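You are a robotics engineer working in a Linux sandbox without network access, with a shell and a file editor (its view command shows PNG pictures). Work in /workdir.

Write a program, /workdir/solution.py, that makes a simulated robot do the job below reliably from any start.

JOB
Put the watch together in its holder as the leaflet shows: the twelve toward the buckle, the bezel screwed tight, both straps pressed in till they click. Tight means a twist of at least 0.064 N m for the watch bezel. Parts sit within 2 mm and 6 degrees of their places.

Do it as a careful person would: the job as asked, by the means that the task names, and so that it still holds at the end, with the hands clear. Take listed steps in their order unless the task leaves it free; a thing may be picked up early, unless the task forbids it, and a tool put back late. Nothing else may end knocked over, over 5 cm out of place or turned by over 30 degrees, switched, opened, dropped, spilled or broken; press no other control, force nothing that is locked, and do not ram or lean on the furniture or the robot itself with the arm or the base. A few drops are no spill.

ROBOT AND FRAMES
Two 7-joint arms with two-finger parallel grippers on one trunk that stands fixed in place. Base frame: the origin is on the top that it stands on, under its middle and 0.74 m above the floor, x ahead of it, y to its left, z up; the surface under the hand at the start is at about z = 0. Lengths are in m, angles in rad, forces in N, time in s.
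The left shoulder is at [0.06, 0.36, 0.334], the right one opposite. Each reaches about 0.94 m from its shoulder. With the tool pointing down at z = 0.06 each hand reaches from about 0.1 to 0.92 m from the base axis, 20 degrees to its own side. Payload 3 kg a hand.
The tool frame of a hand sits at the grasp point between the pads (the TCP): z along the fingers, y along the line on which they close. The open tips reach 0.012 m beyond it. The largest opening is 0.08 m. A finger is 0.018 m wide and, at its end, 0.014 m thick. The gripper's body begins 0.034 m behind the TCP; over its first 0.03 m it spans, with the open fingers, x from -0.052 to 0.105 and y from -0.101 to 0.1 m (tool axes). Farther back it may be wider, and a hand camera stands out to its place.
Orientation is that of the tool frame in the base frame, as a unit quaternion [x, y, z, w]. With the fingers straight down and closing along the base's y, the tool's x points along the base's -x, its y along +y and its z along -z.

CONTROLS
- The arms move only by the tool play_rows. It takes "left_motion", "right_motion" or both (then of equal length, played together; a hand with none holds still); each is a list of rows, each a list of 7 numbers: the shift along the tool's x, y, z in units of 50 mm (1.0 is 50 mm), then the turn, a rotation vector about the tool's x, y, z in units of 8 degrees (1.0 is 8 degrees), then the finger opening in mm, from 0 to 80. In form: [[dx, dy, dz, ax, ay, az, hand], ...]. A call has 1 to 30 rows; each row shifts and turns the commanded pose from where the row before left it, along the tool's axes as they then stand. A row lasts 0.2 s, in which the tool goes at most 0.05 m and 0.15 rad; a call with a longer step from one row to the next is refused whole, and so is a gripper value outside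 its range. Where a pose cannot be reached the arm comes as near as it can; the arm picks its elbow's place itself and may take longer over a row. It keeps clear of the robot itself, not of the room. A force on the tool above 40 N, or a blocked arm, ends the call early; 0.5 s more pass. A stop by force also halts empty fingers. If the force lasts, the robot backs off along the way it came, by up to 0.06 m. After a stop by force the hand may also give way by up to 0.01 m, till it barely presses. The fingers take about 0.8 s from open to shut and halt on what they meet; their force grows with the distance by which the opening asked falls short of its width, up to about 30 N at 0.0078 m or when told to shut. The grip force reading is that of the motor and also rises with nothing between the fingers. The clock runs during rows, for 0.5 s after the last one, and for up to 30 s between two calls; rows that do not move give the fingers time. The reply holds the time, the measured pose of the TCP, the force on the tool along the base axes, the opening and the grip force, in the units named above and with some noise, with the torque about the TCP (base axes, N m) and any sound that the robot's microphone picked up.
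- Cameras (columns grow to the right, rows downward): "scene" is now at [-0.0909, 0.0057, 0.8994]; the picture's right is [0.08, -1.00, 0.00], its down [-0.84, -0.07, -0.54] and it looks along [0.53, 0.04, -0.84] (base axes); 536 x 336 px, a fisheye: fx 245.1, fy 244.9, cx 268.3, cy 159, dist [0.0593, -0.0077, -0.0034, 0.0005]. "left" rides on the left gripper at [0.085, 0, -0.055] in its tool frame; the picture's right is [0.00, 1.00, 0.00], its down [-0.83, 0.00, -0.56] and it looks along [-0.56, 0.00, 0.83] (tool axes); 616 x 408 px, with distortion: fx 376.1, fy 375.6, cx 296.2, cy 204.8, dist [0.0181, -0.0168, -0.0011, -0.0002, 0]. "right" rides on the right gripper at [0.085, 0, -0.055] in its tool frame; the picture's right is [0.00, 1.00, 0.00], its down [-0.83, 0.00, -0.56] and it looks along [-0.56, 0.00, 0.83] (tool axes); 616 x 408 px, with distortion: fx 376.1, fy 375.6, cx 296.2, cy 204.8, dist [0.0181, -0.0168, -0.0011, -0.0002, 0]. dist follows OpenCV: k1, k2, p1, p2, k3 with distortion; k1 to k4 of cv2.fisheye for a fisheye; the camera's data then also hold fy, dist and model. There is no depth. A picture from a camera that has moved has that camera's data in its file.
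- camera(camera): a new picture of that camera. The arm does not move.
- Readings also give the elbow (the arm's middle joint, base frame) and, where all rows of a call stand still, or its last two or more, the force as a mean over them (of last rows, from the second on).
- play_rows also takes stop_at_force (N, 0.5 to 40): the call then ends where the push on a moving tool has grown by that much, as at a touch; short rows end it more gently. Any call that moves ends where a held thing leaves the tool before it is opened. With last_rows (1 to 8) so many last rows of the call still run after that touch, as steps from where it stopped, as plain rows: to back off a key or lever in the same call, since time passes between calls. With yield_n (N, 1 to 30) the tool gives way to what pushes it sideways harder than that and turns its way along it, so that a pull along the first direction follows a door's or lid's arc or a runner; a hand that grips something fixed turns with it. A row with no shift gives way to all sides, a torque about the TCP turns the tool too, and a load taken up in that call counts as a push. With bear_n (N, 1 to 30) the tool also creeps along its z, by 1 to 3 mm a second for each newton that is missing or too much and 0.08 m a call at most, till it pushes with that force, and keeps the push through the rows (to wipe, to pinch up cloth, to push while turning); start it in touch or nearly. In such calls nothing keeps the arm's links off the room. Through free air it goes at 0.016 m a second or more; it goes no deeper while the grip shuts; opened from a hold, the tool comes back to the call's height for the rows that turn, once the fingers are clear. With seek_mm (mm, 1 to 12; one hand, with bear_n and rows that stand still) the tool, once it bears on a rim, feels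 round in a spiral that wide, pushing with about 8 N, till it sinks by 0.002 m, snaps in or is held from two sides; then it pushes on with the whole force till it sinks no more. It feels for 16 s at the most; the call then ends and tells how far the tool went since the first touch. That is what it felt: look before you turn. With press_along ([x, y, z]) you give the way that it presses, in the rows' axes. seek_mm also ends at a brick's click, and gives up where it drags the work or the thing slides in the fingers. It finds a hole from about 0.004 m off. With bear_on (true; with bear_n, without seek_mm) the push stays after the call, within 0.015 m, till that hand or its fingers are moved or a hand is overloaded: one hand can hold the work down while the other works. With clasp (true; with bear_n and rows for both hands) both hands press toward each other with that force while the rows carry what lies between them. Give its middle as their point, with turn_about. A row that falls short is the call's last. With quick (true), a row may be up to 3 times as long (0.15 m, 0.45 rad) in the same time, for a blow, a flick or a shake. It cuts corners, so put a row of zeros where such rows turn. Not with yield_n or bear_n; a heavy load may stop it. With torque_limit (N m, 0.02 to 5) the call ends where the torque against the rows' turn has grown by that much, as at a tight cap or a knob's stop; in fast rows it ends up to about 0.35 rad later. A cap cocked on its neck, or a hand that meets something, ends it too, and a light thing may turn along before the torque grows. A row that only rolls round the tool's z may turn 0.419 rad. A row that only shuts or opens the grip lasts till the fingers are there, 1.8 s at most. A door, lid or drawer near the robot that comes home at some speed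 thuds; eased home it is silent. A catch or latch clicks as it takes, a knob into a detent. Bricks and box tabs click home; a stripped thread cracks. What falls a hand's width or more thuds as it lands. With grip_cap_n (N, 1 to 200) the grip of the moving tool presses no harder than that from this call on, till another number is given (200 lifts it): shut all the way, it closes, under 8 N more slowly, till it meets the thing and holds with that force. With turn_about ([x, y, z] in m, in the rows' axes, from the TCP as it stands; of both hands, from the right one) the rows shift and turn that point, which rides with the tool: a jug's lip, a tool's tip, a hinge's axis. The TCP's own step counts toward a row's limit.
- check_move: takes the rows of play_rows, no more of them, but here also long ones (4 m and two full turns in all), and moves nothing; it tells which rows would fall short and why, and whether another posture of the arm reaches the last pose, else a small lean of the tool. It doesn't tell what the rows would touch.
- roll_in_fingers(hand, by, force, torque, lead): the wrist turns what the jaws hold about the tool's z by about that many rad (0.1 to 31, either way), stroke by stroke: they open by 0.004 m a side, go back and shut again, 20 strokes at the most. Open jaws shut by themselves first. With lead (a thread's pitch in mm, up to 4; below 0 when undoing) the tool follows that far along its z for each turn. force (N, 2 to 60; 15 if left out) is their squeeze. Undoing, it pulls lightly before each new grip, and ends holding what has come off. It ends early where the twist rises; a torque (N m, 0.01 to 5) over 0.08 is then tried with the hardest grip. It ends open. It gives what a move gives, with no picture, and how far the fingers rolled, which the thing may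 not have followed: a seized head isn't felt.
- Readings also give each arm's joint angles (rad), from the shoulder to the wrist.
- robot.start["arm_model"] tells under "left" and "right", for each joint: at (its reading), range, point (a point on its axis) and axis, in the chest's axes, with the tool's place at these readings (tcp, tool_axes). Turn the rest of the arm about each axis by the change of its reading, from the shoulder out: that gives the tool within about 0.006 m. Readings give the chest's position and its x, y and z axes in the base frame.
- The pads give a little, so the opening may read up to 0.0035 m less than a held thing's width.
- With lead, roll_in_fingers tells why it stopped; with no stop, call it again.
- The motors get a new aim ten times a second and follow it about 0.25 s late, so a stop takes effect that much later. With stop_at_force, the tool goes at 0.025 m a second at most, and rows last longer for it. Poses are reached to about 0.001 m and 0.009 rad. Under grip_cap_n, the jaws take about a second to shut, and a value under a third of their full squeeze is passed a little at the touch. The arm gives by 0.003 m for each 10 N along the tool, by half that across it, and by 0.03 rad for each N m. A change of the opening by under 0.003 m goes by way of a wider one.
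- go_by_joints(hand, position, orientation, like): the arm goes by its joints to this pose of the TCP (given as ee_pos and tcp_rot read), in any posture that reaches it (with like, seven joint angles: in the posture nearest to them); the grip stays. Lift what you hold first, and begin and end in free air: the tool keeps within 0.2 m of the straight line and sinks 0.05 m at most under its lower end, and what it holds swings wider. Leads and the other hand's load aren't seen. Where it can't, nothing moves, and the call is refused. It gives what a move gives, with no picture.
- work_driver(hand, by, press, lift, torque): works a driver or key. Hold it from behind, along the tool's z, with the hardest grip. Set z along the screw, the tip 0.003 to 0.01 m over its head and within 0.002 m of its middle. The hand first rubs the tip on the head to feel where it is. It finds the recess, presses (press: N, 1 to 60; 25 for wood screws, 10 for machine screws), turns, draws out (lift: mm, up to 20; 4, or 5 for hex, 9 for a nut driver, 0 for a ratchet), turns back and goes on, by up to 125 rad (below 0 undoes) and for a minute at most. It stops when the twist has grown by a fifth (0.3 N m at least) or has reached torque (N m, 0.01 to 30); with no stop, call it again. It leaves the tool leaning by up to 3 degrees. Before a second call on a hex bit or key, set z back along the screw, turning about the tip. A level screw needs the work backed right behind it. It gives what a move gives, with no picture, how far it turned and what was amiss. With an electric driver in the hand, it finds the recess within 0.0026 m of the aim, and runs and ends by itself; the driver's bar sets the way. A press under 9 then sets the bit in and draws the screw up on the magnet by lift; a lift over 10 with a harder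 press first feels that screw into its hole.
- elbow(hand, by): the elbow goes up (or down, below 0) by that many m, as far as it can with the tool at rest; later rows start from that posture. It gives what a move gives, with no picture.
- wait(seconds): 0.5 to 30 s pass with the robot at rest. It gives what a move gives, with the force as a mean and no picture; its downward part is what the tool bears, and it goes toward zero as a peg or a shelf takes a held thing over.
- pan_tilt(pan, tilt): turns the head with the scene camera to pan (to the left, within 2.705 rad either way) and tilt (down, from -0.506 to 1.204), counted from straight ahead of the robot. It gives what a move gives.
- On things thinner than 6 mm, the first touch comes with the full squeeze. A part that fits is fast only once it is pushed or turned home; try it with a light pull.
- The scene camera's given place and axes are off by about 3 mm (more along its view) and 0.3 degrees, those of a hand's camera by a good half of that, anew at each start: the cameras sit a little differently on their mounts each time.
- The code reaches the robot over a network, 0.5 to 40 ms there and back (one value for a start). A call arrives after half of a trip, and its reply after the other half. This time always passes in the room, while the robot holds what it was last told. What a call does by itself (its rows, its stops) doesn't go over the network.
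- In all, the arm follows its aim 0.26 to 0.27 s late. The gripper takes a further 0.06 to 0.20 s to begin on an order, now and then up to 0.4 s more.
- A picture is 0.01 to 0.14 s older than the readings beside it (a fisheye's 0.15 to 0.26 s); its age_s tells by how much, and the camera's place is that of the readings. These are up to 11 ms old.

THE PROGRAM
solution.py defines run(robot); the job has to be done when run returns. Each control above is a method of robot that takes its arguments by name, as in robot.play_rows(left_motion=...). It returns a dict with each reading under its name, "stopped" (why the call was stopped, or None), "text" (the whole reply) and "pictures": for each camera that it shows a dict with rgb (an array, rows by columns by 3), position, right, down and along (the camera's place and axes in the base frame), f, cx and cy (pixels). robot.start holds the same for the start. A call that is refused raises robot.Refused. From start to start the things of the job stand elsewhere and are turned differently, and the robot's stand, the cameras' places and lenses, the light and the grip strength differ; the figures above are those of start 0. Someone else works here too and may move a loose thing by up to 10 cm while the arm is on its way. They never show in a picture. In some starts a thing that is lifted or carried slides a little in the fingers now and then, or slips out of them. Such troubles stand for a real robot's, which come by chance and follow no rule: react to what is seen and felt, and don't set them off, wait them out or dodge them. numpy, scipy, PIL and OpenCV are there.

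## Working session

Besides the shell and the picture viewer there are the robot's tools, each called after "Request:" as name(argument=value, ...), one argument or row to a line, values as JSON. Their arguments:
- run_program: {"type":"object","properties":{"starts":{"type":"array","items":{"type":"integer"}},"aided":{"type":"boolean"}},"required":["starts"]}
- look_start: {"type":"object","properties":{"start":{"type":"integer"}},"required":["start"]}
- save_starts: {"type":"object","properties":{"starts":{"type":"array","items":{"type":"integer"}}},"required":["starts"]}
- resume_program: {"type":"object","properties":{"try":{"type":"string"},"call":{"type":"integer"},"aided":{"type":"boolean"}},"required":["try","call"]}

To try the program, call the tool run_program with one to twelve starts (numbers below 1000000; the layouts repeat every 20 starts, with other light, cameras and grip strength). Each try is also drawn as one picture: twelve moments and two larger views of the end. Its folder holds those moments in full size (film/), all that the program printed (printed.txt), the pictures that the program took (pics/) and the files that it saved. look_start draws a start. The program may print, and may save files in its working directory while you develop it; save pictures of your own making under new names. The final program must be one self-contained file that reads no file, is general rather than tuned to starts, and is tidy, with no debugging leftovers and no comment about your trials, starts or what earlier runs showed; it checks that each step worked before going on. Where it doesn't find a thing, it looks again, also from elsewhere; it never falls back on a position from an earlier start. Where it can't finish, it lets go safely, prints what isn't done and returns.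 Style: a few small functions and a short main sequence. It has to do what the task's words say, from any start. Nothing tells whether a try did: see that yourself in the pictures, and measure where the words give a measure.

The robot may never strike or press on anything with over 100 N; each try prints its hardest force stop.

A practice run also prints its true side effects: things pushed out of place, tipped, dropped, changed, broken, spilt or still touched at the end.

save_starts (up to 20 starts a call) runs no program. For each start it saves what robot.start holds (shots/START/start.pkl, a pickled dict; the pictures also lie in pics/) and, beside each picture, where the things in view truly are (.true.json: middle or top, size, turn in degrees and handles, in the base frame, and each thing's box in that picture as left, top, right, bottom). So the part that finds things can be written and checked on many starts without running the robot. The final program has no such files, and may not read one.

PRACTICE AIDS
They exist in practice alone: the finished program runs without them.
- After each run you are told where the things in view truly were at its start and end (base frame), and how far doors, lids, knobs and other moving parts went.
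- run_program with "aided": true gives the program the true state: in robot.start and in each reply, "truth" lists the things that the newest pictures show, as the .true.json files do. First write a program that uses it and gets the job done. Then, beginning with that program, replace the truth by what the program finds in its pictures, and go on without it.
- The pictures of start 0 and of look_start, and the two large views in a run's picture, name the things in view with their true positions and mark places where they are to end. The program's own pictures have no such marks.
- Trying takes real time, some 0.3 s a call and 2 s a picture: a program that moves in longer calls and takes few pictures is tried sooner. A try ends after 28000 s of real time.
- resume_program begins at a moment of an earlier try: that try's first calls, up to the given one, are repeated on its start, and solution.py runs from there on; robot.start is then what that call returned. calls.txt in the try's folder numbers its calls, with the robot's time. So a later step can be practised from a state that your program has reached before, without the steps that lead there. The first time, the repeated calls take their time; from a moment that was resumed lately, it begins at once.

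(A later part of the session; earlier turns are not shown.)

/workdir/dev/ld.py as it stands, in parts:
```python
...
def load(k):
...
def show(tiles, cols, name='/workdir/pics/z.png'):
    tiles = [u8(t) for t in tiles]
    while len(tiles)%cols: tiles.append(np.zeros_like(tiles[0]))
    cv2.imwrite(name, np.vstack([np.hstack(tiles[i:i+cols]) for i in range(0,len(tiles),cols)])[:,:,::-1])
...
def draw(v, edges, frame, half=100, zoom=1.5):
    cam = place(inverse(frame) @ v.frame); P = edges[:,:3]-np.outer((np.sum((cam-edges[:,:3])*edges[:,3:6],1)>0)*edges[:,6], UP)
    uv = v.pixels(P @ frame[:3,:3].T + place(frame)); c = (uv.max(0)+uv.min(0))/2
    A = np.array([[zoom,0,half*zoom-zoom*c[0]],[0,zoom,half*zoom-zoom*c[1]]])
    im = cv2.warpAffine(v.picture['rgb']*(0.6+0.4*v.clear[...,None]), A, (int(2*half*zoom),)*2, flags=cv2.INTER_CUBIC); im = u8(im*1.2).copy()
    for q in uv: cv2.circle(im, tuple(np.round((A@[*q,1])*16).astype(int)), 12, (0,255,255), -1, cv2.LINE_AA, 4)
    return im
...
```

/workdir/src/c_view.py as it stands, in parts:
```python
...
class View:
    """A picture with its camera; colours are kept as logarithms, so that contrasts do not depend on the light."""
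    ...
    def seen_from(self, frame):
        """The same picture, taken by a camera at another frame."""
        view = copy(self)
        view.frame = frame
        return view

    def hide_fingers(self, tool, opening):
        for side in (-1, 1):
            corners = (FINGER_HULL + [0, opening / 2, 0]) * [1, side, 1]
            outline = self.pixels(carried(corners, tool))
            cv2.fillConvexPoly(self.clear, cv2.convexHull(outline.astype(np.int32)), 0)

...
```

```bash
cd /workdir && ls runs/023_start28 runs/023_start28/film | head -40; cut -c1-200 runs/023_start28/log.txt | head -170
```

```text
runs/023_start28:
calls.txt
film
film.png
log.txt
pics
printed.txt
shots.pkl
solution.py

runs/023_start28/film:
00_0s.png
01_22s.png
02_58s.png
03_81s.png
04_104s.png
05_132s.png
06_163s.png
07_268s.png
08_344s.png
09_428s.png
10_531s.png
11_646s.png
[  0    0s]   fit OPEN_PADS [556.3 -42.8 335.2   0.1  -0.   -0.1] q=0.97 moved [-1.9 -0.4  4. ] [ 0.1 -0.  -0.1] q0=0.16
[  0    0s]   fit OPEN_PADS [457.6 492.9 327.9   0.   -0.   -0. ] q=0.96 moved [ 0.2  0.8  2.9] [ 0. -0. -0.] q0=0.29
[  4    6s] > come
[  5   10s] > survey
[ 10   15s] > search case
[ 10   15s] < search [238.2 100.   41.    0.1   1.  -90.1]
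[ 15   23s]   fit CASE [238.1  99.9  40.9   0.    0.  -90. ] q=0.90 moved [-0.  -0.1 -0.1] [ 0.   0.   0.1] q0=0.90
[ 15   23s] > search spacer ring
[ 15   23s] < search [243.4 264.8  23.    0.6   0.9 -90. ]
[ 15   23s] > search movement
[ 15   23s] < search [ 303.   199.9   22.9    1.3    2.1 -115.2]
[ 15   23s] > search dial rim
[ 15   23s] < search [303.3   0.5  23.7  -1.1   1.5 -90. ]
[ 15   23s] > search bezel
[ 15   23s] < search [243.5 -67.4  23.6   2.4  -0.5 -90. ]
[ 15   23s] > search buckle strap
[ 15   23s] < search [367.1  33.   22.3  -0.    2.3 -90. ]
[ 15   23s] > search long strap
[ 15   23s] < search [ 367.1  156.9   21.9    1.     5.1   89.8]
[ 15   23s] > search glass
[ 15   23s] < search [313.1 100.1  22.3  -2.2   0.1 -90. ]
[ 23   46s]   fit SPACER [242.7 265.2  23.2   0.4   0.1 -90. ] q=0.94 moved [-0.7  0.5  0.2] [-0.3 -0.8 -0. ] q0=0.87
[ 23   46s] > pick_up spacer ring
[ 26   49s]     feel right 1 calls, err [ 0.8 -0.2  0.5] at [242.9 264.4  33.7   0.2  -0.   90. ] 
[ 26   49s]     settle right 0 calls, err [ 0.8 -0.2  0.5] at [242.9 264.4  33.7   0.2  -0.   90. ] 
[ 27   51s]     grip 0 0.036 4.6 [0.4, 0.3, 0.7]
[ 28   53s]         truth movement spacer ring [243. 265.  81. -90.   0.]
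[ 28   53s] > drop_in spacer ring
[ 30   54s]         truth movement spacer ring [268. 119.  82. -90.   0.]
[ 32   56s]         truth movement spacer ring [200. 121.  81. -90.   0.]
[ 33   56s]   fit CASE [238.  100.   40.7   0.    0.  -90. ] q=0.90 moved [-0.1  0.1 -0.2] [ 0.   0.  -0.1] q0=0.90
[ 33   56s]   fit SPACER IN HAND q=0.32 moved [-1.5 -0.8  1.4] [ 0.1 -9.2  0. ] q0=0.22
[ 34   58s]         truth movement spacer ring [239. 100.  53. -90.   0.]
[ 35   59s]     settle right 1 calls, err [ 0.  -0.4  0. ] at [239.1  99.9  63.2  -0.2   0.   89.8] 
[ 36   60s]         truth movement spacer ring [239. 100.  49. -90.   0.]
[ 36   60s]     settle right 0 calls, err [-0.1 -0.3 -0.5] at [239.  100.   57.7  -0.2   0.   89.8] 
[ 37   62s]         truth movement spacer ring [239. 100.  45. -90.   0.]
[ 37   62s]     feel right 1 calls, err [ 0.1 -0.3  0.3] at [239.   99.8  53.9  -0.2   0.   89.8] 
[ 37   62s]     settle right 0 calls, err [ 0.1 -0.3  0.3] at [239.   99.8  53.9  -0.2   0.   89.8] 
[ 38   63s]         truth movement spacer ring [238. 100.  34. -90.   0.]
[ 38   63s]     grip 46.0 0.0462 0.0 [0.8, 0.2, 0.3]
[ 39   64s] > looks_seated spacer ring
[ 44   66s]   fit CASE [238.1  99.7  41.    0.    0.  -90. ] q=0.91 moved [ 0.1 -0.2  0.3] [ 0.  0.  0.] q0=0.90
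[ 44   66s]   fit SPACER_INSET [237.5  99.5  30.5  -3.2   1.8 -90. ] q=0.61 moved [-0.6 -0.3 -1.5] [-3.2  1.8  0. ] q0=0.50
[ 44   66s] < looks_seated True
[ 49   70s]   fit DIAL [ 302.9  200.1   22.7    0.6    0.4 -114.8] q=0.93 moved [-0.1  0.2 -0.2] [-0.7 -1.7  0.4] q0=0.92
[ 49   70s] > pick_up movement
[ 52   73s]     feel right 1 calls, err [-1.   0.2 -0. ] at [ 303.   201.1   35.7    0.     0.5   80. ] 
[ 55   76s]     settle right 3 calls, err [-0.1  0.  -0. ] at [ 303.   200.2   35.7    0.     0.5   80. ] 
[ 56   78s]     grip 0 0.0358 6.0 [0.1, -0.6, 0.0]
[ 57   81s]         truth watch movement [ 303.  200.   80. -115.    0.]
[ 57   81s] > drop_in movement
[ 59   82s]         truth watch movement [ 269.  119.   80. -105.    0.]
[ 61   83s]         truth watch movement [ 200.  119.   80. -105.    0.]
[ 62   83s]   fit CASE [237.9 100.   40.5   0.    0.  -90. ] q=0.90 moved [-0.2  0.3 -0.4] [ 0.  0. -0.] q0=0.88
[ 62   83s]   fit DIAL IN HAND q=0.72 moved [ 0.1 -0.1 -0.1] [ 0.3  1.2 -0.5] q0=0.70
[ 63   86s]         truth watch movement [239. 100.  53. -91.   1.]
[ 63   86s]     settle right 0 calls, err [ 0.2 -0.7  0. ] at [ 238.6   99.9   63.1    0.6    0.2  104. ] 
[ 64   87s]         truth watch movement [238. 100.  47. -90.   1.]
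[ 64   87s]     settle right 0 calls, err [-0.1  0.3  0.1] at [ 237.6  100.    57.     0.6    0.2  104.5] 
[ 65   88s]         truth watch movement [238. 100.  44. -91.   1.]
[ 65   88s]     feel right 1 calls, err [-0.2 -0.4 -0.2] at [ 238.2  100.2   54.3    1.     0.9  104.4] 
[ 65   88s]     settle right 0 calls, err [-0.2 -0.4 -0.2] at [ 238.2  100.2   54.3    1.     0.9  104.4] 
[ 66   89s]         truth watch movement [238. 100.  35. -91.   0.]
[ 66   89s]     grip 46.0 0.0457 0.0 [-0.3, 0.1, 0.1]
[ 67   91s] > looks_seated movement
[ 72   93s]   fit CASE [238.2 100.   40.9   0.    0.  -89.9] q=0.90 moved [ 0.2 -0.   0.4] [ 0.   0.   0.1] q0=0.90
[ 72   93s]   fit DIAL_INSET [238.1  99.8  31.7  -3.2   0.4 -89.6] q=0.80 moved [-0.  -0.2 -0.3] [-3.2  0.4  0.3] q0=0.73
[ 72   93s] < looks_seated True
[ 77   97s]   fit RIM [302.8   0.2  22.6   0.7  -0.  -90. ] q=0.86 moved [-0.5 -0.2 -1.1] [ 1.8 -1.6 -0. ] q0=0.68
[ 77   97s] > pick_up dial rim
[ 80  100s]     feel right 1 calls, err [-0.3 -0.9 -0.4] at [303.7   0.5  33.    0.3  -0.   89.8] 
[ 81  101s]     settle right 1 calls, err [-0.   0.1 -0.3] at [302.7   0.2  32.9   0.3  -0.   89.8] 
[ 82  104s]         truth dial rim [303.   0.  25. -90.   2.]
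[ 82  104s]     grip 0 0.0357 6.2 [0.5, -0.5, -0.1]
[ 83  106s]         truth dial rim [303.  -1.  81. -90.   2.]
[ 83  106s] > drop_in dial rim
[ 85  108s]         truth dial rim [270. 120.  83. -90.   2.]
[ 87  109s]         truth dial rim [200. 119.  82. -90.   2.]
[ 88  109s]   fit CASE [238.1  99.8  41.1   0.    0.  -90. ] q=0.91 moved [-0.1 -0.2  0.2] [ 0.   0.  -0.1] q0=0.90
[ 88  109s]   fit RIM IN HAND q=0.63 moved [-0.8  0.   0.5] [-2.   0.3  0. ] q0=0.57
[ 89  111s]         truth dial rim [238.  99.  54. -90.   1.]
[ 90  112s]     settle right 1 calls, err [ 0.1  0.1  0.3] at [237.6  99.   63.3  -0.2  -2.   90. ] 
[ 91  113s]         truth dial rim [238.  99.  50. -90.   0.]
[ 91  113s]     settle right 0 calls, err [-0.   0.3 -0.2] at [237.4  99.1  57.8   0.2  -1.9  90. ] 
[ 92  115s]         truth dial rim [238.  98.  46. -90.   0.]
[ 92  115s]     feel right 1 calls, err [ 0.4 -0.1  0.4] at [237.8  98.7  54.2   0.2  -1.9  90. ] 
[ 92  115s]     settle right 0 calls, err [ 0.4 -0.1  0.4] at [237.8  98.7  54.2   0.2  -1.9  90. ] 
[ 93  116s]         truth dial rim [238. 100.  38. -90.   0.]
[ 93  116s]     grip 46.0 0.0458 0.1 [0.5, -0.5, 0.8]
[ 94  117s] > looks_seated dial rim
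[ 99  119s]   fit CASE [238.  100.1  41.2   0.    0.  -89.9] q=0.91 moved [-0.   0.3  0.1] [ 0.   0.   0.1] q0=0.90
[ 99  119s]   fit RIM [238.1 100.3  37.   -1.2   1.2 -89.9] q=0.88 moved [ 0.   0.2 -0.1] [-1.2  1.2  0. ] q0=0.87
[ 99  119s] < looks_seated True
[104  123s]   fit GLASS [313.  100.5  22.1   0.3  -0.3 -90. ] q=0.95 moved [-0.1  0.4 -0.2] [ 2.5 -0.4  0. ] q0=0.93
[104  123s] > pick_up glass
[107  126s]     feel right 1 calls, err [-0.1 -0.9 -0.6] at [313.8 100.6  32.7   0.1  -0.2  90.2] 
[108  128s]     settle right 1 calls, err [ 0.1  0.  -0.6] at [312.9 100.4  32.7   0.1  -0.2  90.2] 
[109  129s]     grip 0 0.0357 5.6 [0.1, -1.0, -0.3]
[110  132s]         truth watch glass [312. 100.  81. -90.   0.]
[110  132s] > drop_in glass
[112  133s]         truth watch glass [270. 119.  81. -90.   0.]
[114  134s]         truth watch glass [199. 119.  82. -90.   1.]
[115  134s]   fit CASE [238.3 100.1  40.9   0.    0.  -90. ] q=0.90 moved [ 0.2  0.  -0.3] [ 0.   0.  -0.1] q0=0.89
[115  134s]   fit GLASS IN HAND q=0.73 moved [-0.6 -0.2 -0.1] [-0.7 -0.5  0. ] q0=0.63
[116  136s]         truth watch glass [238.  98.  56. -90.   1.]
[116  136s]     settle right 0 calls, err [ 1.1 -0.2 -0.9] at [238.1  98.9  64.4  -0.9  -0.6  90.2] 
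[117  138s]         truth watch glass [238. 100.  50. -90.   1.]
[118  139s]     settle right 1 calls, err [ 0.3  0.  -0.6] at [237.9  99.7  58.1  -0.9  -0.6  90.2] 
[119  140s]         truth watch glass [238. 100.  46. -90.   1.]
[119  140s]     feel right 1 calls, err [-0.7 -0.1  0. ] at [238.  100.7  54.5  -0.3  -1.   90.2] 
[119  140s]     settle right 0 calls, err [-0.7 -0.1  0. ] at [238.  100.7  54.5  -0.3  -1.   90.2] 
[120  141s]         truth watch glass [238. 100.  40. -90.   0.]
[120  141s]     grip 46.0 0.0456 0.1 [0.3, -0.1, 1.2]
[121  142s] > feels_seated glass
[126  145s]   fit CASE [238.1 100.   41.1   0.    0.  -90. ] q=0.91 moved [-0.1 -0.1  0.2] [ 0.  0.  0.] q0=0.90
[127  147s]     settle right 0 calls, err [ 0.3 -0.6  0.2] at [238.7  99.7  65.9  -0.1   0.2  90.3] 
[128  148s]     settle right 0 calls, err [-0.2 -0.3 -1. ] at [238.4 100.2  61.1  -0.1  -0.1  89.8] 
[129  151s]     play_rows stopped in row 10 (right hand): the force on the tool changed by as much as was asked; the commanded pose now  HEARD None [ 238.4  100.4   53.6] [0.2, -0.3, 1.0] 
[129  151s]     feel right 1 calls, err [-0.4 -0.3 -3.5] at [238.4 100.4  53.6  -0.1  -0.1  89.8] True
[131  153s]     grip 60 0.0596 0.0 [0.7, 0.0, -0.9]
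[131  153s] < feels_seated True
[136  156s]   fit BEZEL [243.  -67.7  22.5   0.6   0.  -90. ] q=0.82 moved [-0.4 -0.4 -1.1] [-1.8  0.5  0. ] q0=0.60
[136  156s] > pick_up bezel
[139  160s]     feel right 1 calls, err [-0.2 -0.6  0.2] at [243.6 -67.6  37.6   0.   -0.2  90.3] 
[141  162s]     settle right 2 calls, err [ 0.2  0.2  0.1] at [242.8 -68.   37.7   0.   -0.2  90.3] 
[142  163s]     grip 0 0.0473 13.7 [0.0, -0.2, 0.0]
[143  165s]         truth watch bezel [243. -68.  79. -90.   0.]
[143  165s] > screw_on bezel
[145  167s]         truth watch bezel [270. 121.  79. -90.   0.]
[147  168s]         truth watch bezel [201. 120.  79. -90.   0.]
[148  168s]   fit CASE [237.9  99.7  41.3   0.    0.  -90. ] q=0.91 moved [-0.2 -0.3  0.2] [ 0.   0.  -0.1] q0=0.90
[148  168s]   fit BEZEL IN HAND q=0.65 moved [-0.1 -0.2 -0.2] [-0.1  0.6  0. ] q0=0.61
[149  171s]         truth watch bezel [237.  99.  53. -90.   0.]
[150  172s]     settle right 1 calls, err [-0.   0.3  0.1] at [237.6  99.2  64.   -0.2  -0.1  89.9] 
[151  173s]         truth watch bezel [238.  99.  48. -90.   0.]
[151  173s]     settle right 0 calls, err [-0.1  0.3 -0.4] at [ 237.6   99.3   58.5    0.1    0.6   89.8] 
[152  176s]         truth watch bezel [238. 100.  42. -90.   0.]
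[153  239s]     roll_in_fingers the twist at the wrist rose to the torque asked for HEARD None [ 238.7   98.9   51.1] [0.5, 0.4, -0.4] 12.811
[153  239s]         truth watch movement [238. 100.  34. -89.   0.]
[153  239s]         truth dial rim [238.  99.  38. -88.   0.]
[153  239s]         truth watch bezel [238. 100.  40. -91.   0.]
[154  241s] > looks_seated bezel
[159  244s]   fit CASE [238.2  99.9  40.8   0.    0.  -90.5] q=0.65 moved [ 0.3  0.1 -0.5] [ 0.   0.  -0.4] q0=0.64
[159  244s]   fit BEZEL_INSET [238.2 100.4  34.6  -0.1   0.2 -90.5] q=0.77 moved [ 0.   0.5 -1.2] [-0.1  0.2 -0. ] q0=0.73
[159  244s] < looks_seated True
[164  248s]   fit BUCKLE_STRAP [367.2  32.2  20.7   0.1   0.5 -90.2] q=0.92 moved [ 0.1 -0.8 -1.6] [ 0.1 -1.7 -0.1] q0=0.60
[164  248s] > pick_up buckle strap
[167  252s]     feel right 1 calls, err [-0.8 -0.3  0.6] at [365.2   9.   30.4  -0.1 -11.1  89.9] 
[167  252s]     settle right 0 calls, err [-0.8 -0.3  0.6] at [365.2   9.   30.4  -0.1 -11.1  89.9] 
[168  253s]     grip 0 0.0203 17.5 [0.5, 0.8, -0.5]
[169  256s]         truth buckle strap [366. -13.  83. -90.   0.]
[169  256s] > press_in buckle strap
[171  257s]         truth buckle strap [271.  99.  84. -90.  11.]
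[173  258s]         truth buckle strap [200.  97.  83. -90.  11.]
[174  258s]   fit CASE [238.4  99.6  41.3   0.    0.  -90.5] q=0.48 moved [ 0.2 -0.3  0.5] [ 0.  0. -0.] q0=0.47
[174  258s]   fit CASE [238.4  99.6  41.3   0.    0.  -90.5] q=0.48 moved [ 0.2 -0.3  0.5] [ 0.  0. -0.] q0=0.47
[174  258s] > survey
[175  261s]         truth buckle strap [200.  98. 192. -90.  11.]
[177  265s]     play_rows stopped in row 15 (right hand): the held thing left the tool; the commanded pose is now the measured one HEARD thud, thud [ 347.3  155.4  250.5] [-0.1, 0.2, -0.8] 
[177  265s]         truth buckle strap [425. 377.   6. -94.   9.]
[178  265s]         truth buckle strap [425. 377.   5. -94.   3.]
[179  268s]         truth buckle strap [424. 378.   3. -95.   0.]
[182  269s]   fit BUCKLE_STRAP [362.8  27.9  13.6  -6.9  -1.7 -84.7] q=0.08 moved [-4.4 -4.3 -7.1] [-7.  -1.9  5.5] q0=0.01
[182  269s]   fit BUCKLE_STRAP [362.1  26.2  14.8  -4.9  -3.7 -83.3] q=0.08 moved [-5.1 -6.  -5.9] [-5.2 -3.9  6.9] q0=0.01
[182  269s] > survey
[188  277s] > search case
[188  277s] < search [238.1 100.4  41.8  -0.3  -0.2  89.4]
[188  277s] > search buckle strap
[188  277s] < search [ 368.3  157.3   22.4    2.6    3.3   91.9]
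```

View /workdir/start0/pics/000_scene.png

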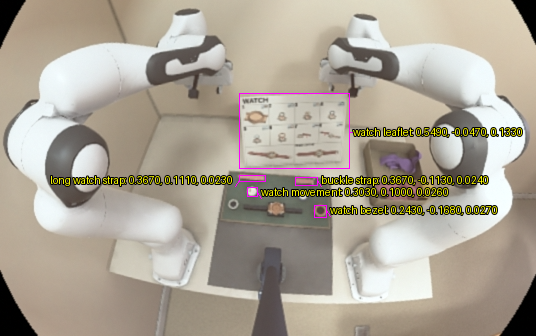

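```bash
cd /workdir/dev && cat >> ld.py <<'EOF'
def shots(run):
    S = pickle.load(open(f'/workdir/runs/{run}/shots.pkl','rb'))
    for s in S:
        if 'pic' in s:
            p = dict(s['pic']); p['rgb'] = cv2.imdecode(p['rgb'], 1); s['pic'] = p
    def view(i):
        s = S[i]
        if 'view' not in s:
            v = View(s['pic']); v.frame = s['tool'] @ s['mount']; v.hide_fingers(s['tool'], s['opening']); s['view'] = v
        return s['view']
    return S, view
EOF
cat > t13.py <<'EOF'
from ld import *
S, view = shots('023_start28')
tiles=[]
for s in S:
    if 'fit' in s and s['n']<176 and s['fit']!='OPEN_PADS' and (s['hand'] or 'INSET' in s['fit'] or s['n']>150 and s['fit']=='CASE'):
        print(s['n'], s['fit'], s['hand'], s['views'], round(s['q'],2))
        for i in s['views'][:2]:
            v = view(i)
            if s['hand']: v = v.seen_from(S[i]['mount'])
            tiles.append(draw(v, globals()[s['fit']], s['frame'], half=100, zoom=1.4))
show(tiles[:24], 6)
EOF
python t13.py
```

```text
33 SPACER True [10, 11] 0.32
44 SPACER_INSET False [14, 15] 0.61
62 DIAL True [21, 22] 0.72
72 DIAL_INSET False [25, 26] 0.8
88 RIM True [32, 33] 0.63
115 GLASS True [43, 44] 0.73
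148 BEZEL True [53, 54] 0.65
159 CASE False [57, 58] 0.65
159 BEZEL_INSET False [57, 58] 0.77
174 CASE False [64, 65] 0.48
174 CASE False [64, 65] 0.48
```

View /workdir/pics/z.png

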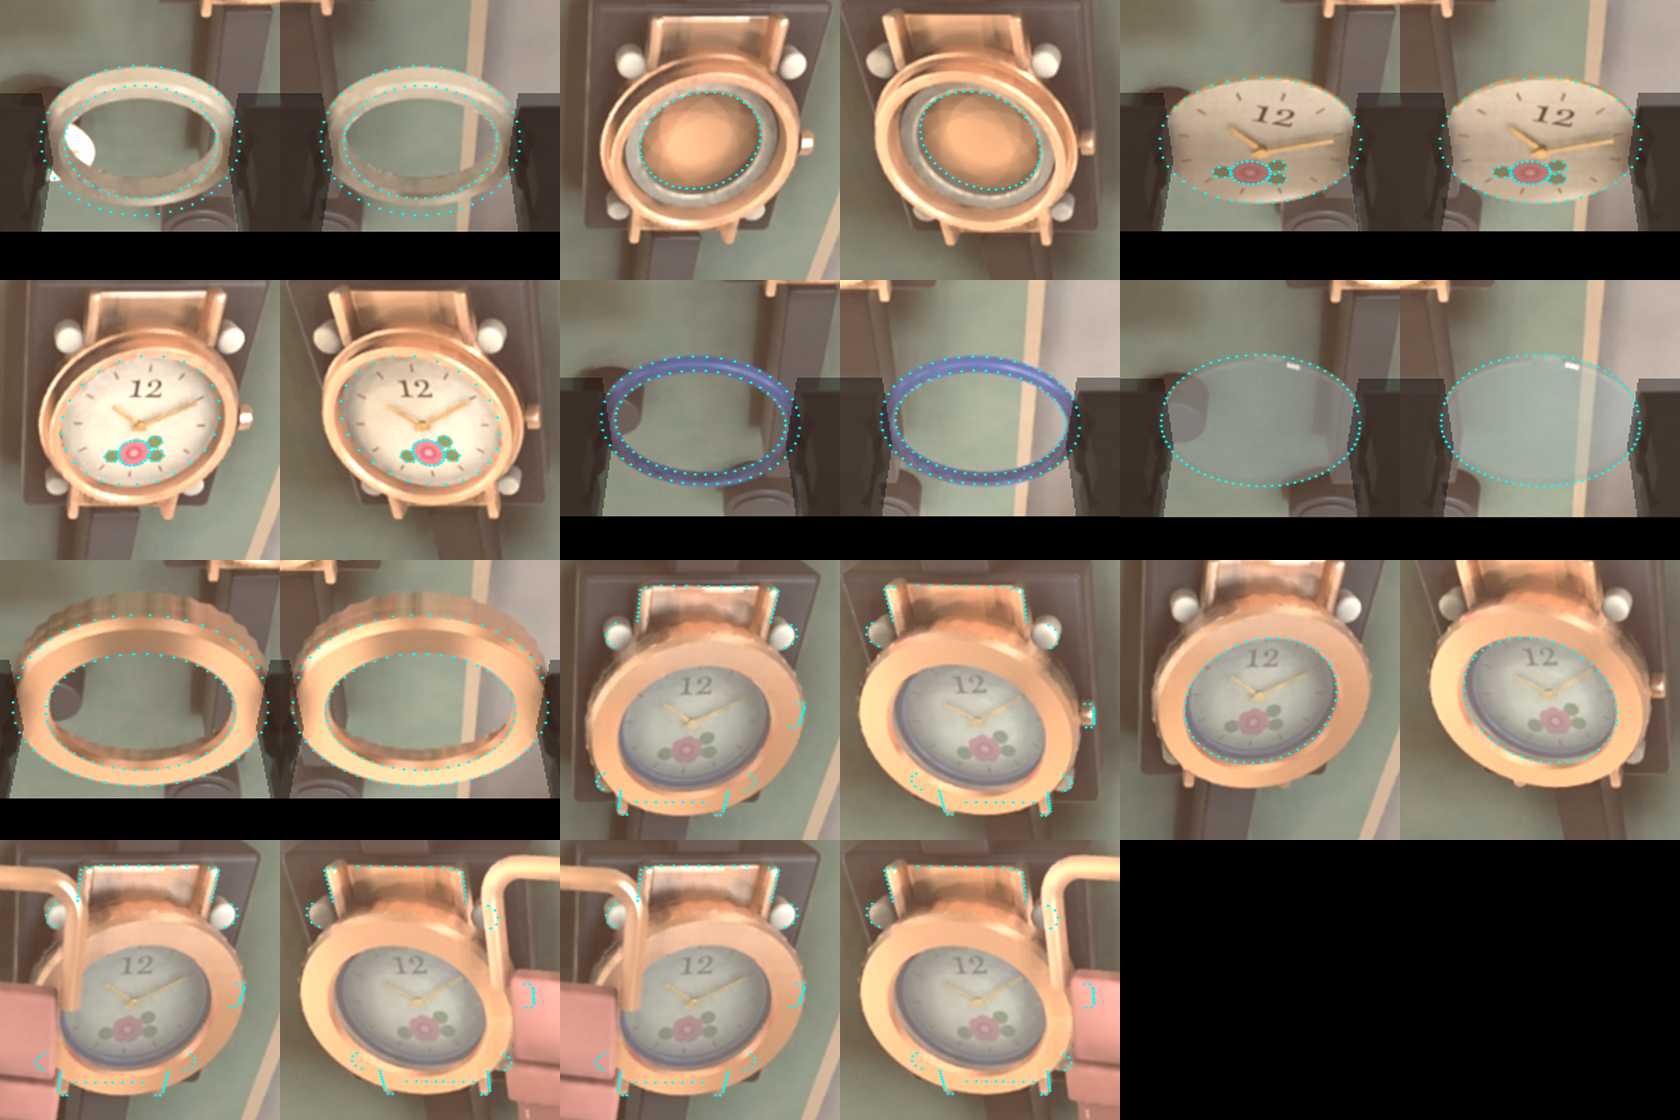

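```bash
cd /workdir && cat runs/024_start100/solution.py | tail -30; cut -c1-420 runs/024_start100/printed.txt | head -40; grep -n "bezel" runs/023_start100/log.txt | cut -c1-220 | head -20
```

```text
def run(robot):
    parts = watch_parts()
    bench, undone = Bench(robot, parts), list(parts)
    try:
        bench.prepare()
        while undone:
            assemble(bench, undone[0])
            undone.pop(0)
        print('The watch is together.')
    except (Trouble, robot.Refused) as trouble:
        print(f'Stopped: {trouble}. Not done: {", ".join(part.name for part in undone)}.')
    try:
        if bench.arm.holding():
            put_back(bench.arm, undone[0])
        bench.arm.park()
    except (Trouble, robot.Refused) as trouble:
        print(f'The hand could not be drawn back: {trouble}.')

def run(robot):
    np.set_printoptions(suppress=True, precision=1, linewidth=200)
    def show(r):
        t = pose(*r['right_ee_pos'], turn=Rotation.from_quat(r['right_tcp_rot']).as_rotvec()); tl, y = split(t @ FLIP)
        print(round(r['t']), place(t)*1000, tl[:2]/DEG, round(y/DEG), r['right_force'], r['right_joint angles'], r['right_opening'], r['stopped'], r.get('fingers rolled'), r.get('strokes'), r.get("right joints allow a turn about the tool's z of"))
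        print('    ', [(x['name'], x['centre'], x['yaw'], x['tilt']) for x in r.get('truth', []) if 'bezel' in x['name'] or 'case' in x['name']])
    show(robot.start)
    print({k: [j['range'] for j in v['joints']] if isinstance(v, dict) and 'joints' in v else str(v)[:900] for k, v in robot.start.get('arm_model', {}).items() if k == 'right'})
    for _ in range(5):
        r = robot.roll_in_fingers(hand='right', by=1.2, force=15, torque=0.15, lead=1); show(r)
        if r['stopped']: break
182 [238.3  -0.   54.8] [1.  0.2] 90 [-1.4, -0.6, 4.6] [-0.681, -0.695, 2.018, 2.583, 1.311, 0.646, -1.356] 0.0466 None None None [0.873, -2.793]
     [('watch bezel', [0.238, 0.001, 0.042], -84.0, 0), ('open watch case', [0.236, 0.001, 0.035], -90.0, 0)]
{'right': "{'at': [0.05114, -0.00297, 0.01431, 1.97065, 0.0, 1.17408, 0.06562], 'range': [[-2.86234, 2.86234], [-1.72788, 1.72788], [-2.86234, 2.86234], [0.10472, 3.03687], [-2.86234, 2.86234], [-0.57596, 3.12414], [-3.64774, 2.07694]], 'point': [[0.06, -0.36, 0.0], [0.06, -0.36, 0.0], [0.0591, -0.36, 0.316], [0.1414, -0.3547, 0.3163], [0.5266, -0.3294, 0.244], [0.5266, -0.3294, 0.244], [0.6144, -0.3237, 0.137]], 'ax
198 [238.1  -0.2  54.5] [ 0.9 -0.1] 69 [-0.5, 0.2, 0.2] [-0.822, -0.538, 2.149, 2.602, 1.164, 0.487, -0.913] 0.071 None 1.204 2 None
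     [('watch bezel', [0.238, 0.0, 0.042], -153.0, 0), ('open watch case', [0.236, 0.0, 0.035], -90.0, 0)]
206 [237.8  -0.   54.4] [ 0.9 -0.2] 0 [0.8, 0.2, 0.2] [-0.679, -0.693, 2.025, 2.585, 1.306, 0.635, 0.215] 0.071 None 1.204 2 None
     [('watch bezel', [0.238, 0.0, 0.042], 139.0, 0), ('open watch case', [0.236, 0.0, 0.035], -90.0, 0)]
224 [237.6   0.1  54. ] [0.5 0.2] -27 [0.5, 0.3, 0.1] [-0.782, -0.579, 2.11, 2.592, 1.192, 0.534, 0.745] 0.0705 None 1.204 2 None
     [('watch bezel', [0.238, 0.0, 0.041], 70.0, 0), ('open watch case', [0.236, 0.0, 0.035], -90.0, 0)]
241 [237.8  -0.3  53.6] [1.  0.1] -35 [-0.5, -0.4, 0.3] [-0.733, -0.632, 2.07, 2.588, 1.262, 0.578, 0.848] 0.0706 None 1.204 2 None
     [('watch bezel', [0.238, 0.0, 0.041], 1.0, 0), ('open watch case', [0.236, 0.0, 0.035], -91.0, 0)]
261 [238.2  -0.9  53.4] [ 1.  -0.3] -43 [0.2, 0.3, 0.7] [-0.93, -0.464, 2.246, 2.616, 1.075, 0.407, 1.091] 0.07 None 1.204 2 None
     [('watch bezel', [0.238, 0.0, 0.041], -67.0, 0), ('open watch case', [0.236, 0.0, 0.035], -90.0, 0)]
14:[ 15   23s] > search bezel
125:[134  157s] > pick_up bezel
129:[144  170s]         truth watch bezel [ 244. -168.   78.  -87.    0.]
130:[144  170s] > screw_on bezel
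131:[146  172s]         truth watch bezel [266.  23.  78. -87.   0.]
132:[148  173s]         truth watch bezel [201.  19.  77. -87.   0.]
135:[150  176s]         truth watch bezel [240.   0.  51. -79.   0.]
137:[152  178s]         truth watch bezel [238.   1.  45. -78.   0.]
139:[154  181s]         truth watch bezel [238.   0.  42. -78.   0.]
144:[155  223s]         truth watch bezel [238.  -7.  44.  78.   5.]
152:[156  224s]         truth watch bezel [238.  -6.  42.  78.   0.]
159:[167  237s] > search bezel
166:[178  255s] > search bezel
173:[189  273s] > search bezel
180:[200  291s] > search bezel
189:[216  312s] > search bezel
196:[227  330s] > search bezel
203:[238  347s] > search bezel
210:[249  366s] > search bezel
219:[265  387s] > search bezel
```

```bash
cd /workdir && ls runs/01[5-9]_start8 runs/021_start4; for r in 017 018 019; do echo == $r; cut -c1-200 runs/${r}_start8/printed.txt | head -40; done
```

```text
runs/015_start8:
calls.txt
film
film.png
pics
printed.txt
solution.py
strap.pkl

runs/016_start8:
calls.txt
film
film.png
pics
printed.txt
solution.py
strap.pkl

runs/017_start8:
calls.txt
drop.pkl
film
film.png
pics
printed.txt
solution.py

runs/018_start8:
calls.txt
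drop.pkl
film
film.png
pics
printed.txt
solution.py

runs/019_start8:
calls.txt
drop.pkl
film
film.png
pics
printed.txt
solution.py

runs/021_start4:
calls.txt
film
film.png
pics
printed.txt
solution.py
== 017
===== spacer
settled in 12 [0.1 0.  0.1]
   TRUTH [('movement spacer ring', [0.238, 0.101, 0.045], -130.0, 0, [0.042, 0.047]), ('open watch case', [0.236, 0.1, 0.035], -90.0, 0, [0.029, 0.041])]
hand 44 0.044 0.1 [0.0, 0.6, -0.5]
released [0.238  0.1013 0.0553] F [0.0, 0.6, -0.5] [0.06, -0.1, -0.12] T [0.03, -0.01, 0.0] open 0.044 0.1  HEARD None
   TRUTH [('movement spacer ring', [0.238, 0.1, 0.034], -131.0, 0, [0.032, 0.036]), ('open watch case', [0.236, 0.1, 0.035], -90.0, 0, [0.029, 0.041])]
   TRUTH [('movement spacer ring', [0.238, 0.1, 0.034], -131.0, 0, [0.032, 0.036]), ('open watch case', [0.236, 0.1, 0.035], -90.0, 0, [0.029, 0.041])]
===== watch movement
settled in 15 [ 0.3 -0.3  0.1]
hand 0 0.0361 4.0 [-0.4, -0.6, 0.7]
0.0361 3.8
settled in 13 [-0.2   0.15  0.1 ]
   TRUTH [('watch movement', [0.238, 0.099, 0.045], -90.0, 1, [0.042, 0.048]), ('open watch case', [0.236, 0.1, 0.035], -90.0, 0, [0.029, 0.041])]
hand 44 0.0438 0.1 [0.5, 0.8, -1.1]
released [0.2377 0.0985 0.0561] F [0.5, 0.8, -1.1] [0.3, 0.14, -0.17] T [-0.01, 0.0, -0.01] open 0.0438 0.1  HEARD None
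   TRUTH [('watch movement', [0.238, 0.1, 0.035], -91.0, 0, [0.032, 0.037]), ('open watch case', [0.236, 0.1, 0.035], -90.0, 0, [0.029, 0.041])]
   TRUTH [('watch movement', [0.238, 0.1, 0.035], -91.0, 0, [0.032, 0.037]), ('open watch case', [0.236, 0.1, 0.035], -90.0, 0, [0.029, 0.041])]
===== rim
settled in 1 [-0.2  0.5  0. ]
hand 0 0.0359 7.9 [0.1, 0.1, 0.2]
0.0359 8.1
settled in 5 [ 0.1  0.  -0.3]
   TRUTH [('dial rim', [0.24, 0.1, 0.045], -90.0, 1, [0.043, 0.046]), ('open watch case', [0.236, 0.1, 0.035], -90.0, 0, [0.029, 0.041])]
hand 44 0.0439 0.0 [0.1, 0.7, -0.4]
released [0.2396 0.1005 0.0557] F [0.1, 0.7, -0.4] [-0.02, 0.01, -0.16] T [0.03, -0.02, 0.0] open 0.0439 0.0  HEARD None
   TRUTH [('dial rim', [0.238, 0.1, 0.038], -90.0, 0, [0.037, 0.039]), ('open watch case', [0.236, 0.1, 0.035], -90.0, 0, [0.029, 0.041])]
   TRUTH [('dial rim', [0.238, 0.1, 0.038], -90.0, 0, [0.037, 0.039]), ('open watch case', [0.236, 0.1, 0.035], -90.0, 0, [0.029, 0.041])]
===== glass
settled in 23 [0.4 0.4 0.1]
hand 0 0.036 4.1 [-1.4, 0.0, -0.1]
0.036 4.6
settled in 16 [-0.2 -0.1 -0.3]
   TRUTH [('watch glass', [0.238, 0.102, 0.045], -90.0, 1, [0.044, 0.046]), ('open watch case', [0.236, 0.1, 0.035], -90.0, 0, [0.029, 0.041])]
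hand 44 0.0442 0.1 [0.7, -0.5, 0.0]
released [0.2378 0.1021 0.0556] F [0.7, -0.5, 0.0] [0.05, -0.01, 0.2] T [0.01, 0.05, 0.05] open 0.0442 0.1  HEARD None
   TRUTH [('watch glass', [0.238, 0.1, 0.04], -89.0, 0, [0.039, 0.042]), ('open watch case', [0.236, 0.1, 0.035], -90.0, 0, [0.029, 0.041])]
   TRUTH [('watch glass', [0.238, 0.1, 0.04], -89.0, 0, [0.039, 0.042]), ('open watch case', [0.236, 0.1, 0.035], -90.0, 0, [0.029, 0.041])]
== 018
===== spacer
settled in 13 [-0.1 -0.1  0.2]
   TRUTH [('movement spacer ring', [0.238, 0.103, 0.045], -130.0, 0, [0.042, 0.047]), ('open watch case', [0.236, 0.1, 0.035], -90.0, 0, [0.029, 0.041])]
hand 44 0.0438 0.0 [0.1, 0.0, -0.4]
released [0.2379 0.1029 0.0562] F [0.1, 0.0, -0.4] [0.01, 0.1, -0.31] T [0.0, 0.01, 0.01] open 0.0438 0.0  HEARD None
   TRUTH [('movement spacer ring', [0.238, 0.1, 0.034], -130.0, 0, [0.032, 0.036]), ('open watch case', [0.236, 0.1, 0.035], -90.0, 0, [0.029, 0.041])]
   TRUTH [('movement spacer ring', [0.238, 0.1, 0.034], -130.0, 0, [0.032, 0.036]), ('open watch case', [0.236, 0.1, 0.035], -90.0, 0, [0.029, 0.041])]
===== watch movement
settled in 2 [ 0.4 -0.4  0.1]
hand 0 0.0361 4.3 [-1.0, 0.3, -0.4]
0.0361 4.5
settled in 15 [ 0.1  -0.22  0.2 ]
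   TRUTH [('watch movement', [0.238, 0.097, 0.045], -90.0, 0, [0.042, 0.048]), ('open watch case', [0.236, 0.1, 0.035], -90.0, 0, [0.029, 0.041])]
hand 44 0.0437 0.1 [0.0, 0.0, -0.7]
released [0.2381 0.0969 0.0561] F [0.0, 0.0, -0.7] [-0.03, -0.04, -0.02] T [0.01, -0.02, -0.02] open 0.0437 0.1  HEARD None
   TRUTH [('watch movement', [0.238, 0.1, 0.035], -89.0, 0, [0.032, 0.037]), ('open watch case', [0.236, 0.1, 0.035], -90.0, 0, [0.029, 0.041])]
   TRUTH [('watch movement', [0.238, 0.1, 0.035], -89.0, 0, [0.032, 0.037]), ('open watch case', [0.236, 0.1, 0.035], -90.0, 0, [0.029, 0.041])]
===== rim
settled in 11 [ 0.1 -0.5  0. ]
hand 0 0.0361 4.5 [0.3, -0.5, -0.2]
0.0361 4.8
STOP stopped in row 3 (right hand): the held thing left the tool; the commanded pose is now the measured one
settled in 39 [-0.6 -0.  -0.5]
   TRUTH [('open watch case', [0.236, 0.1, 0.035], -90.0, 0, [0.029, 0.041])]
hand 44 0.0446 0.0 [0.7, -0.5, -0.8]
released [0.2405 0.0996 0.0554] F [0.7, -0.5, -0.8] [-0.37, 0.09, 0.18] T [0.03, 0.02, -0.02] open 0.0446 0.0  HEARD None
   TRUTH [('open watch case', [0.236, 0.1, 0.035], -90.0, 0, [0.029, 0.041])]
   TRUTH [('open watch case', [0.236, 0.1, 0.035], -90.0, 0, [0.029, 0.041])]
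settled in 1 [ 0.3  0.  -0.1]
hand 36 0.0357 0.1 [-0.3, 1.1, 0.0]
squeeze [0.2383 0.1    0.0536] F [-0.3, 1.1, 0.0] [0.18, 0.07, -0.12] T [-0.05, 0.03, -0.01] open 0.0357 0.1  HEARD None
   TRUTH [('open watch case', [0.236, 0.1, 0.035], -90.0, 0, [0.029, 0.041])]
hand 33 0.0323 0.0 [0.2, -0.4, -0.8]
squeeze [0.2384 0.1    0.0535] F [0.2, -0.4, -0.8] [0.01, -0.23, -0.25] T [0.0, -0.03, 0.0] open 0.0323 0.0  HEARD None
   TRUTH [('open watch case', [0.236, 0.1, 0.035], -90.0, 0, [0.029, 0.041])]
hand 46 0.0459 0.0 [0.5, -0.1, -0.8]
   TRUTH [('open watch case', [0.236, 0.1, 0.035], -90.0, 0, [0.029, 0.041])]
===== glass
settled in 5 [0.1 0.2 0.1]
hand 0 0.0353 7.5 [-0.3, 0.1, 0.6]
== 019
t: 83.9
left_ee_pos: [0.4504, 0.4994, 0.3801]
left_tcp_rot: [0.0, 1.0, 0.0, 0.0]
left_force: [0.7, 0.3, 0.4]
left_ft_torque: [-0.01, -0.02, 0.02]
left_opening: 0.0799
left_finger_force: 0.1
left_joint angles: [-0.323, -0.442, -0.017, 2.396, -0.009, 1.185, -0.337]
left_elbow: [0.0002, 0.3434, 0.6538]
right_ee_pos: [0.3015, -0.0003, 0.0441]
right_tcp_rot: [-0.706, 0.708, -0.001, -0.001]
right_force: [0.6, -0.8, -0.2]
right_ft_torque: [-0.01, -0.02, 0.02]
right_opening: 0.0259
right_finger_force: 0.1
right_joint angles: [1.004, 0.325, -0.019, 2.59, 0.026, 0.227, -0.611]
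right_elbow: [0.1587, -0.2117, 0.607]
right joints allow a turn about the tool's z of: [3.491, -3.84]
chest position: [-0.0002, -0.0, 0.3342]
chest axes: [[1.0, 0.0, 0.0], [0.0, 1.0, 0.0], [0.0, 0.0, 1.0]]
head pan, tilt: [0.661, 0.892]
stopped in row 3 (right hand): the held thing left the tool; the commanded pose is now the measured one
   TRUTH [('dial rim', [0.295, 0.001, 0.021], -94.0, 39, [0.008, 0.035])]
right go [0.3015 0.0497 0.1   ] err mm [0.6 0.  1.7] deg [-0.16  0.    0.  ] F [0.4, 0.6, 0.1] q [1.049, 0.23, -0.01, 2.478, 0.005, 0.435, -0.536]
   TRUTH [('dial rim', [0.295, 0.001, 0.021], -94.0, 39, [0.008, 0.035])]
right go [ 0.3315 -0.0003  0.07  ] err mm [0.4 1.1 0. ] deg [ 0.   -0.11  0.23] F [1.0, 0.1, 0.1] q [1.255, 0.29, -0.286, 2.543, 0.246, 0.33, 0.744]
   TRUTH [('dial rim', [0.295, 0.001, 0.021], -94.0, 39, [0.008, 0.035])]
right go [ 0.3015 -0.0003  0.06  ] err mm [1.4 0.8 1. ] deg [ 0.   -0.11  0.23] F [-0.7, -0.1, 0.3] q [1.29, 0.286, -0.26, 2.594, 0.258, 0.281, 0.787]
   TRUTH [('dial rim', [0.295, 0.001, 0.021], -94.0, 39, [0.008, 0.035])]
```

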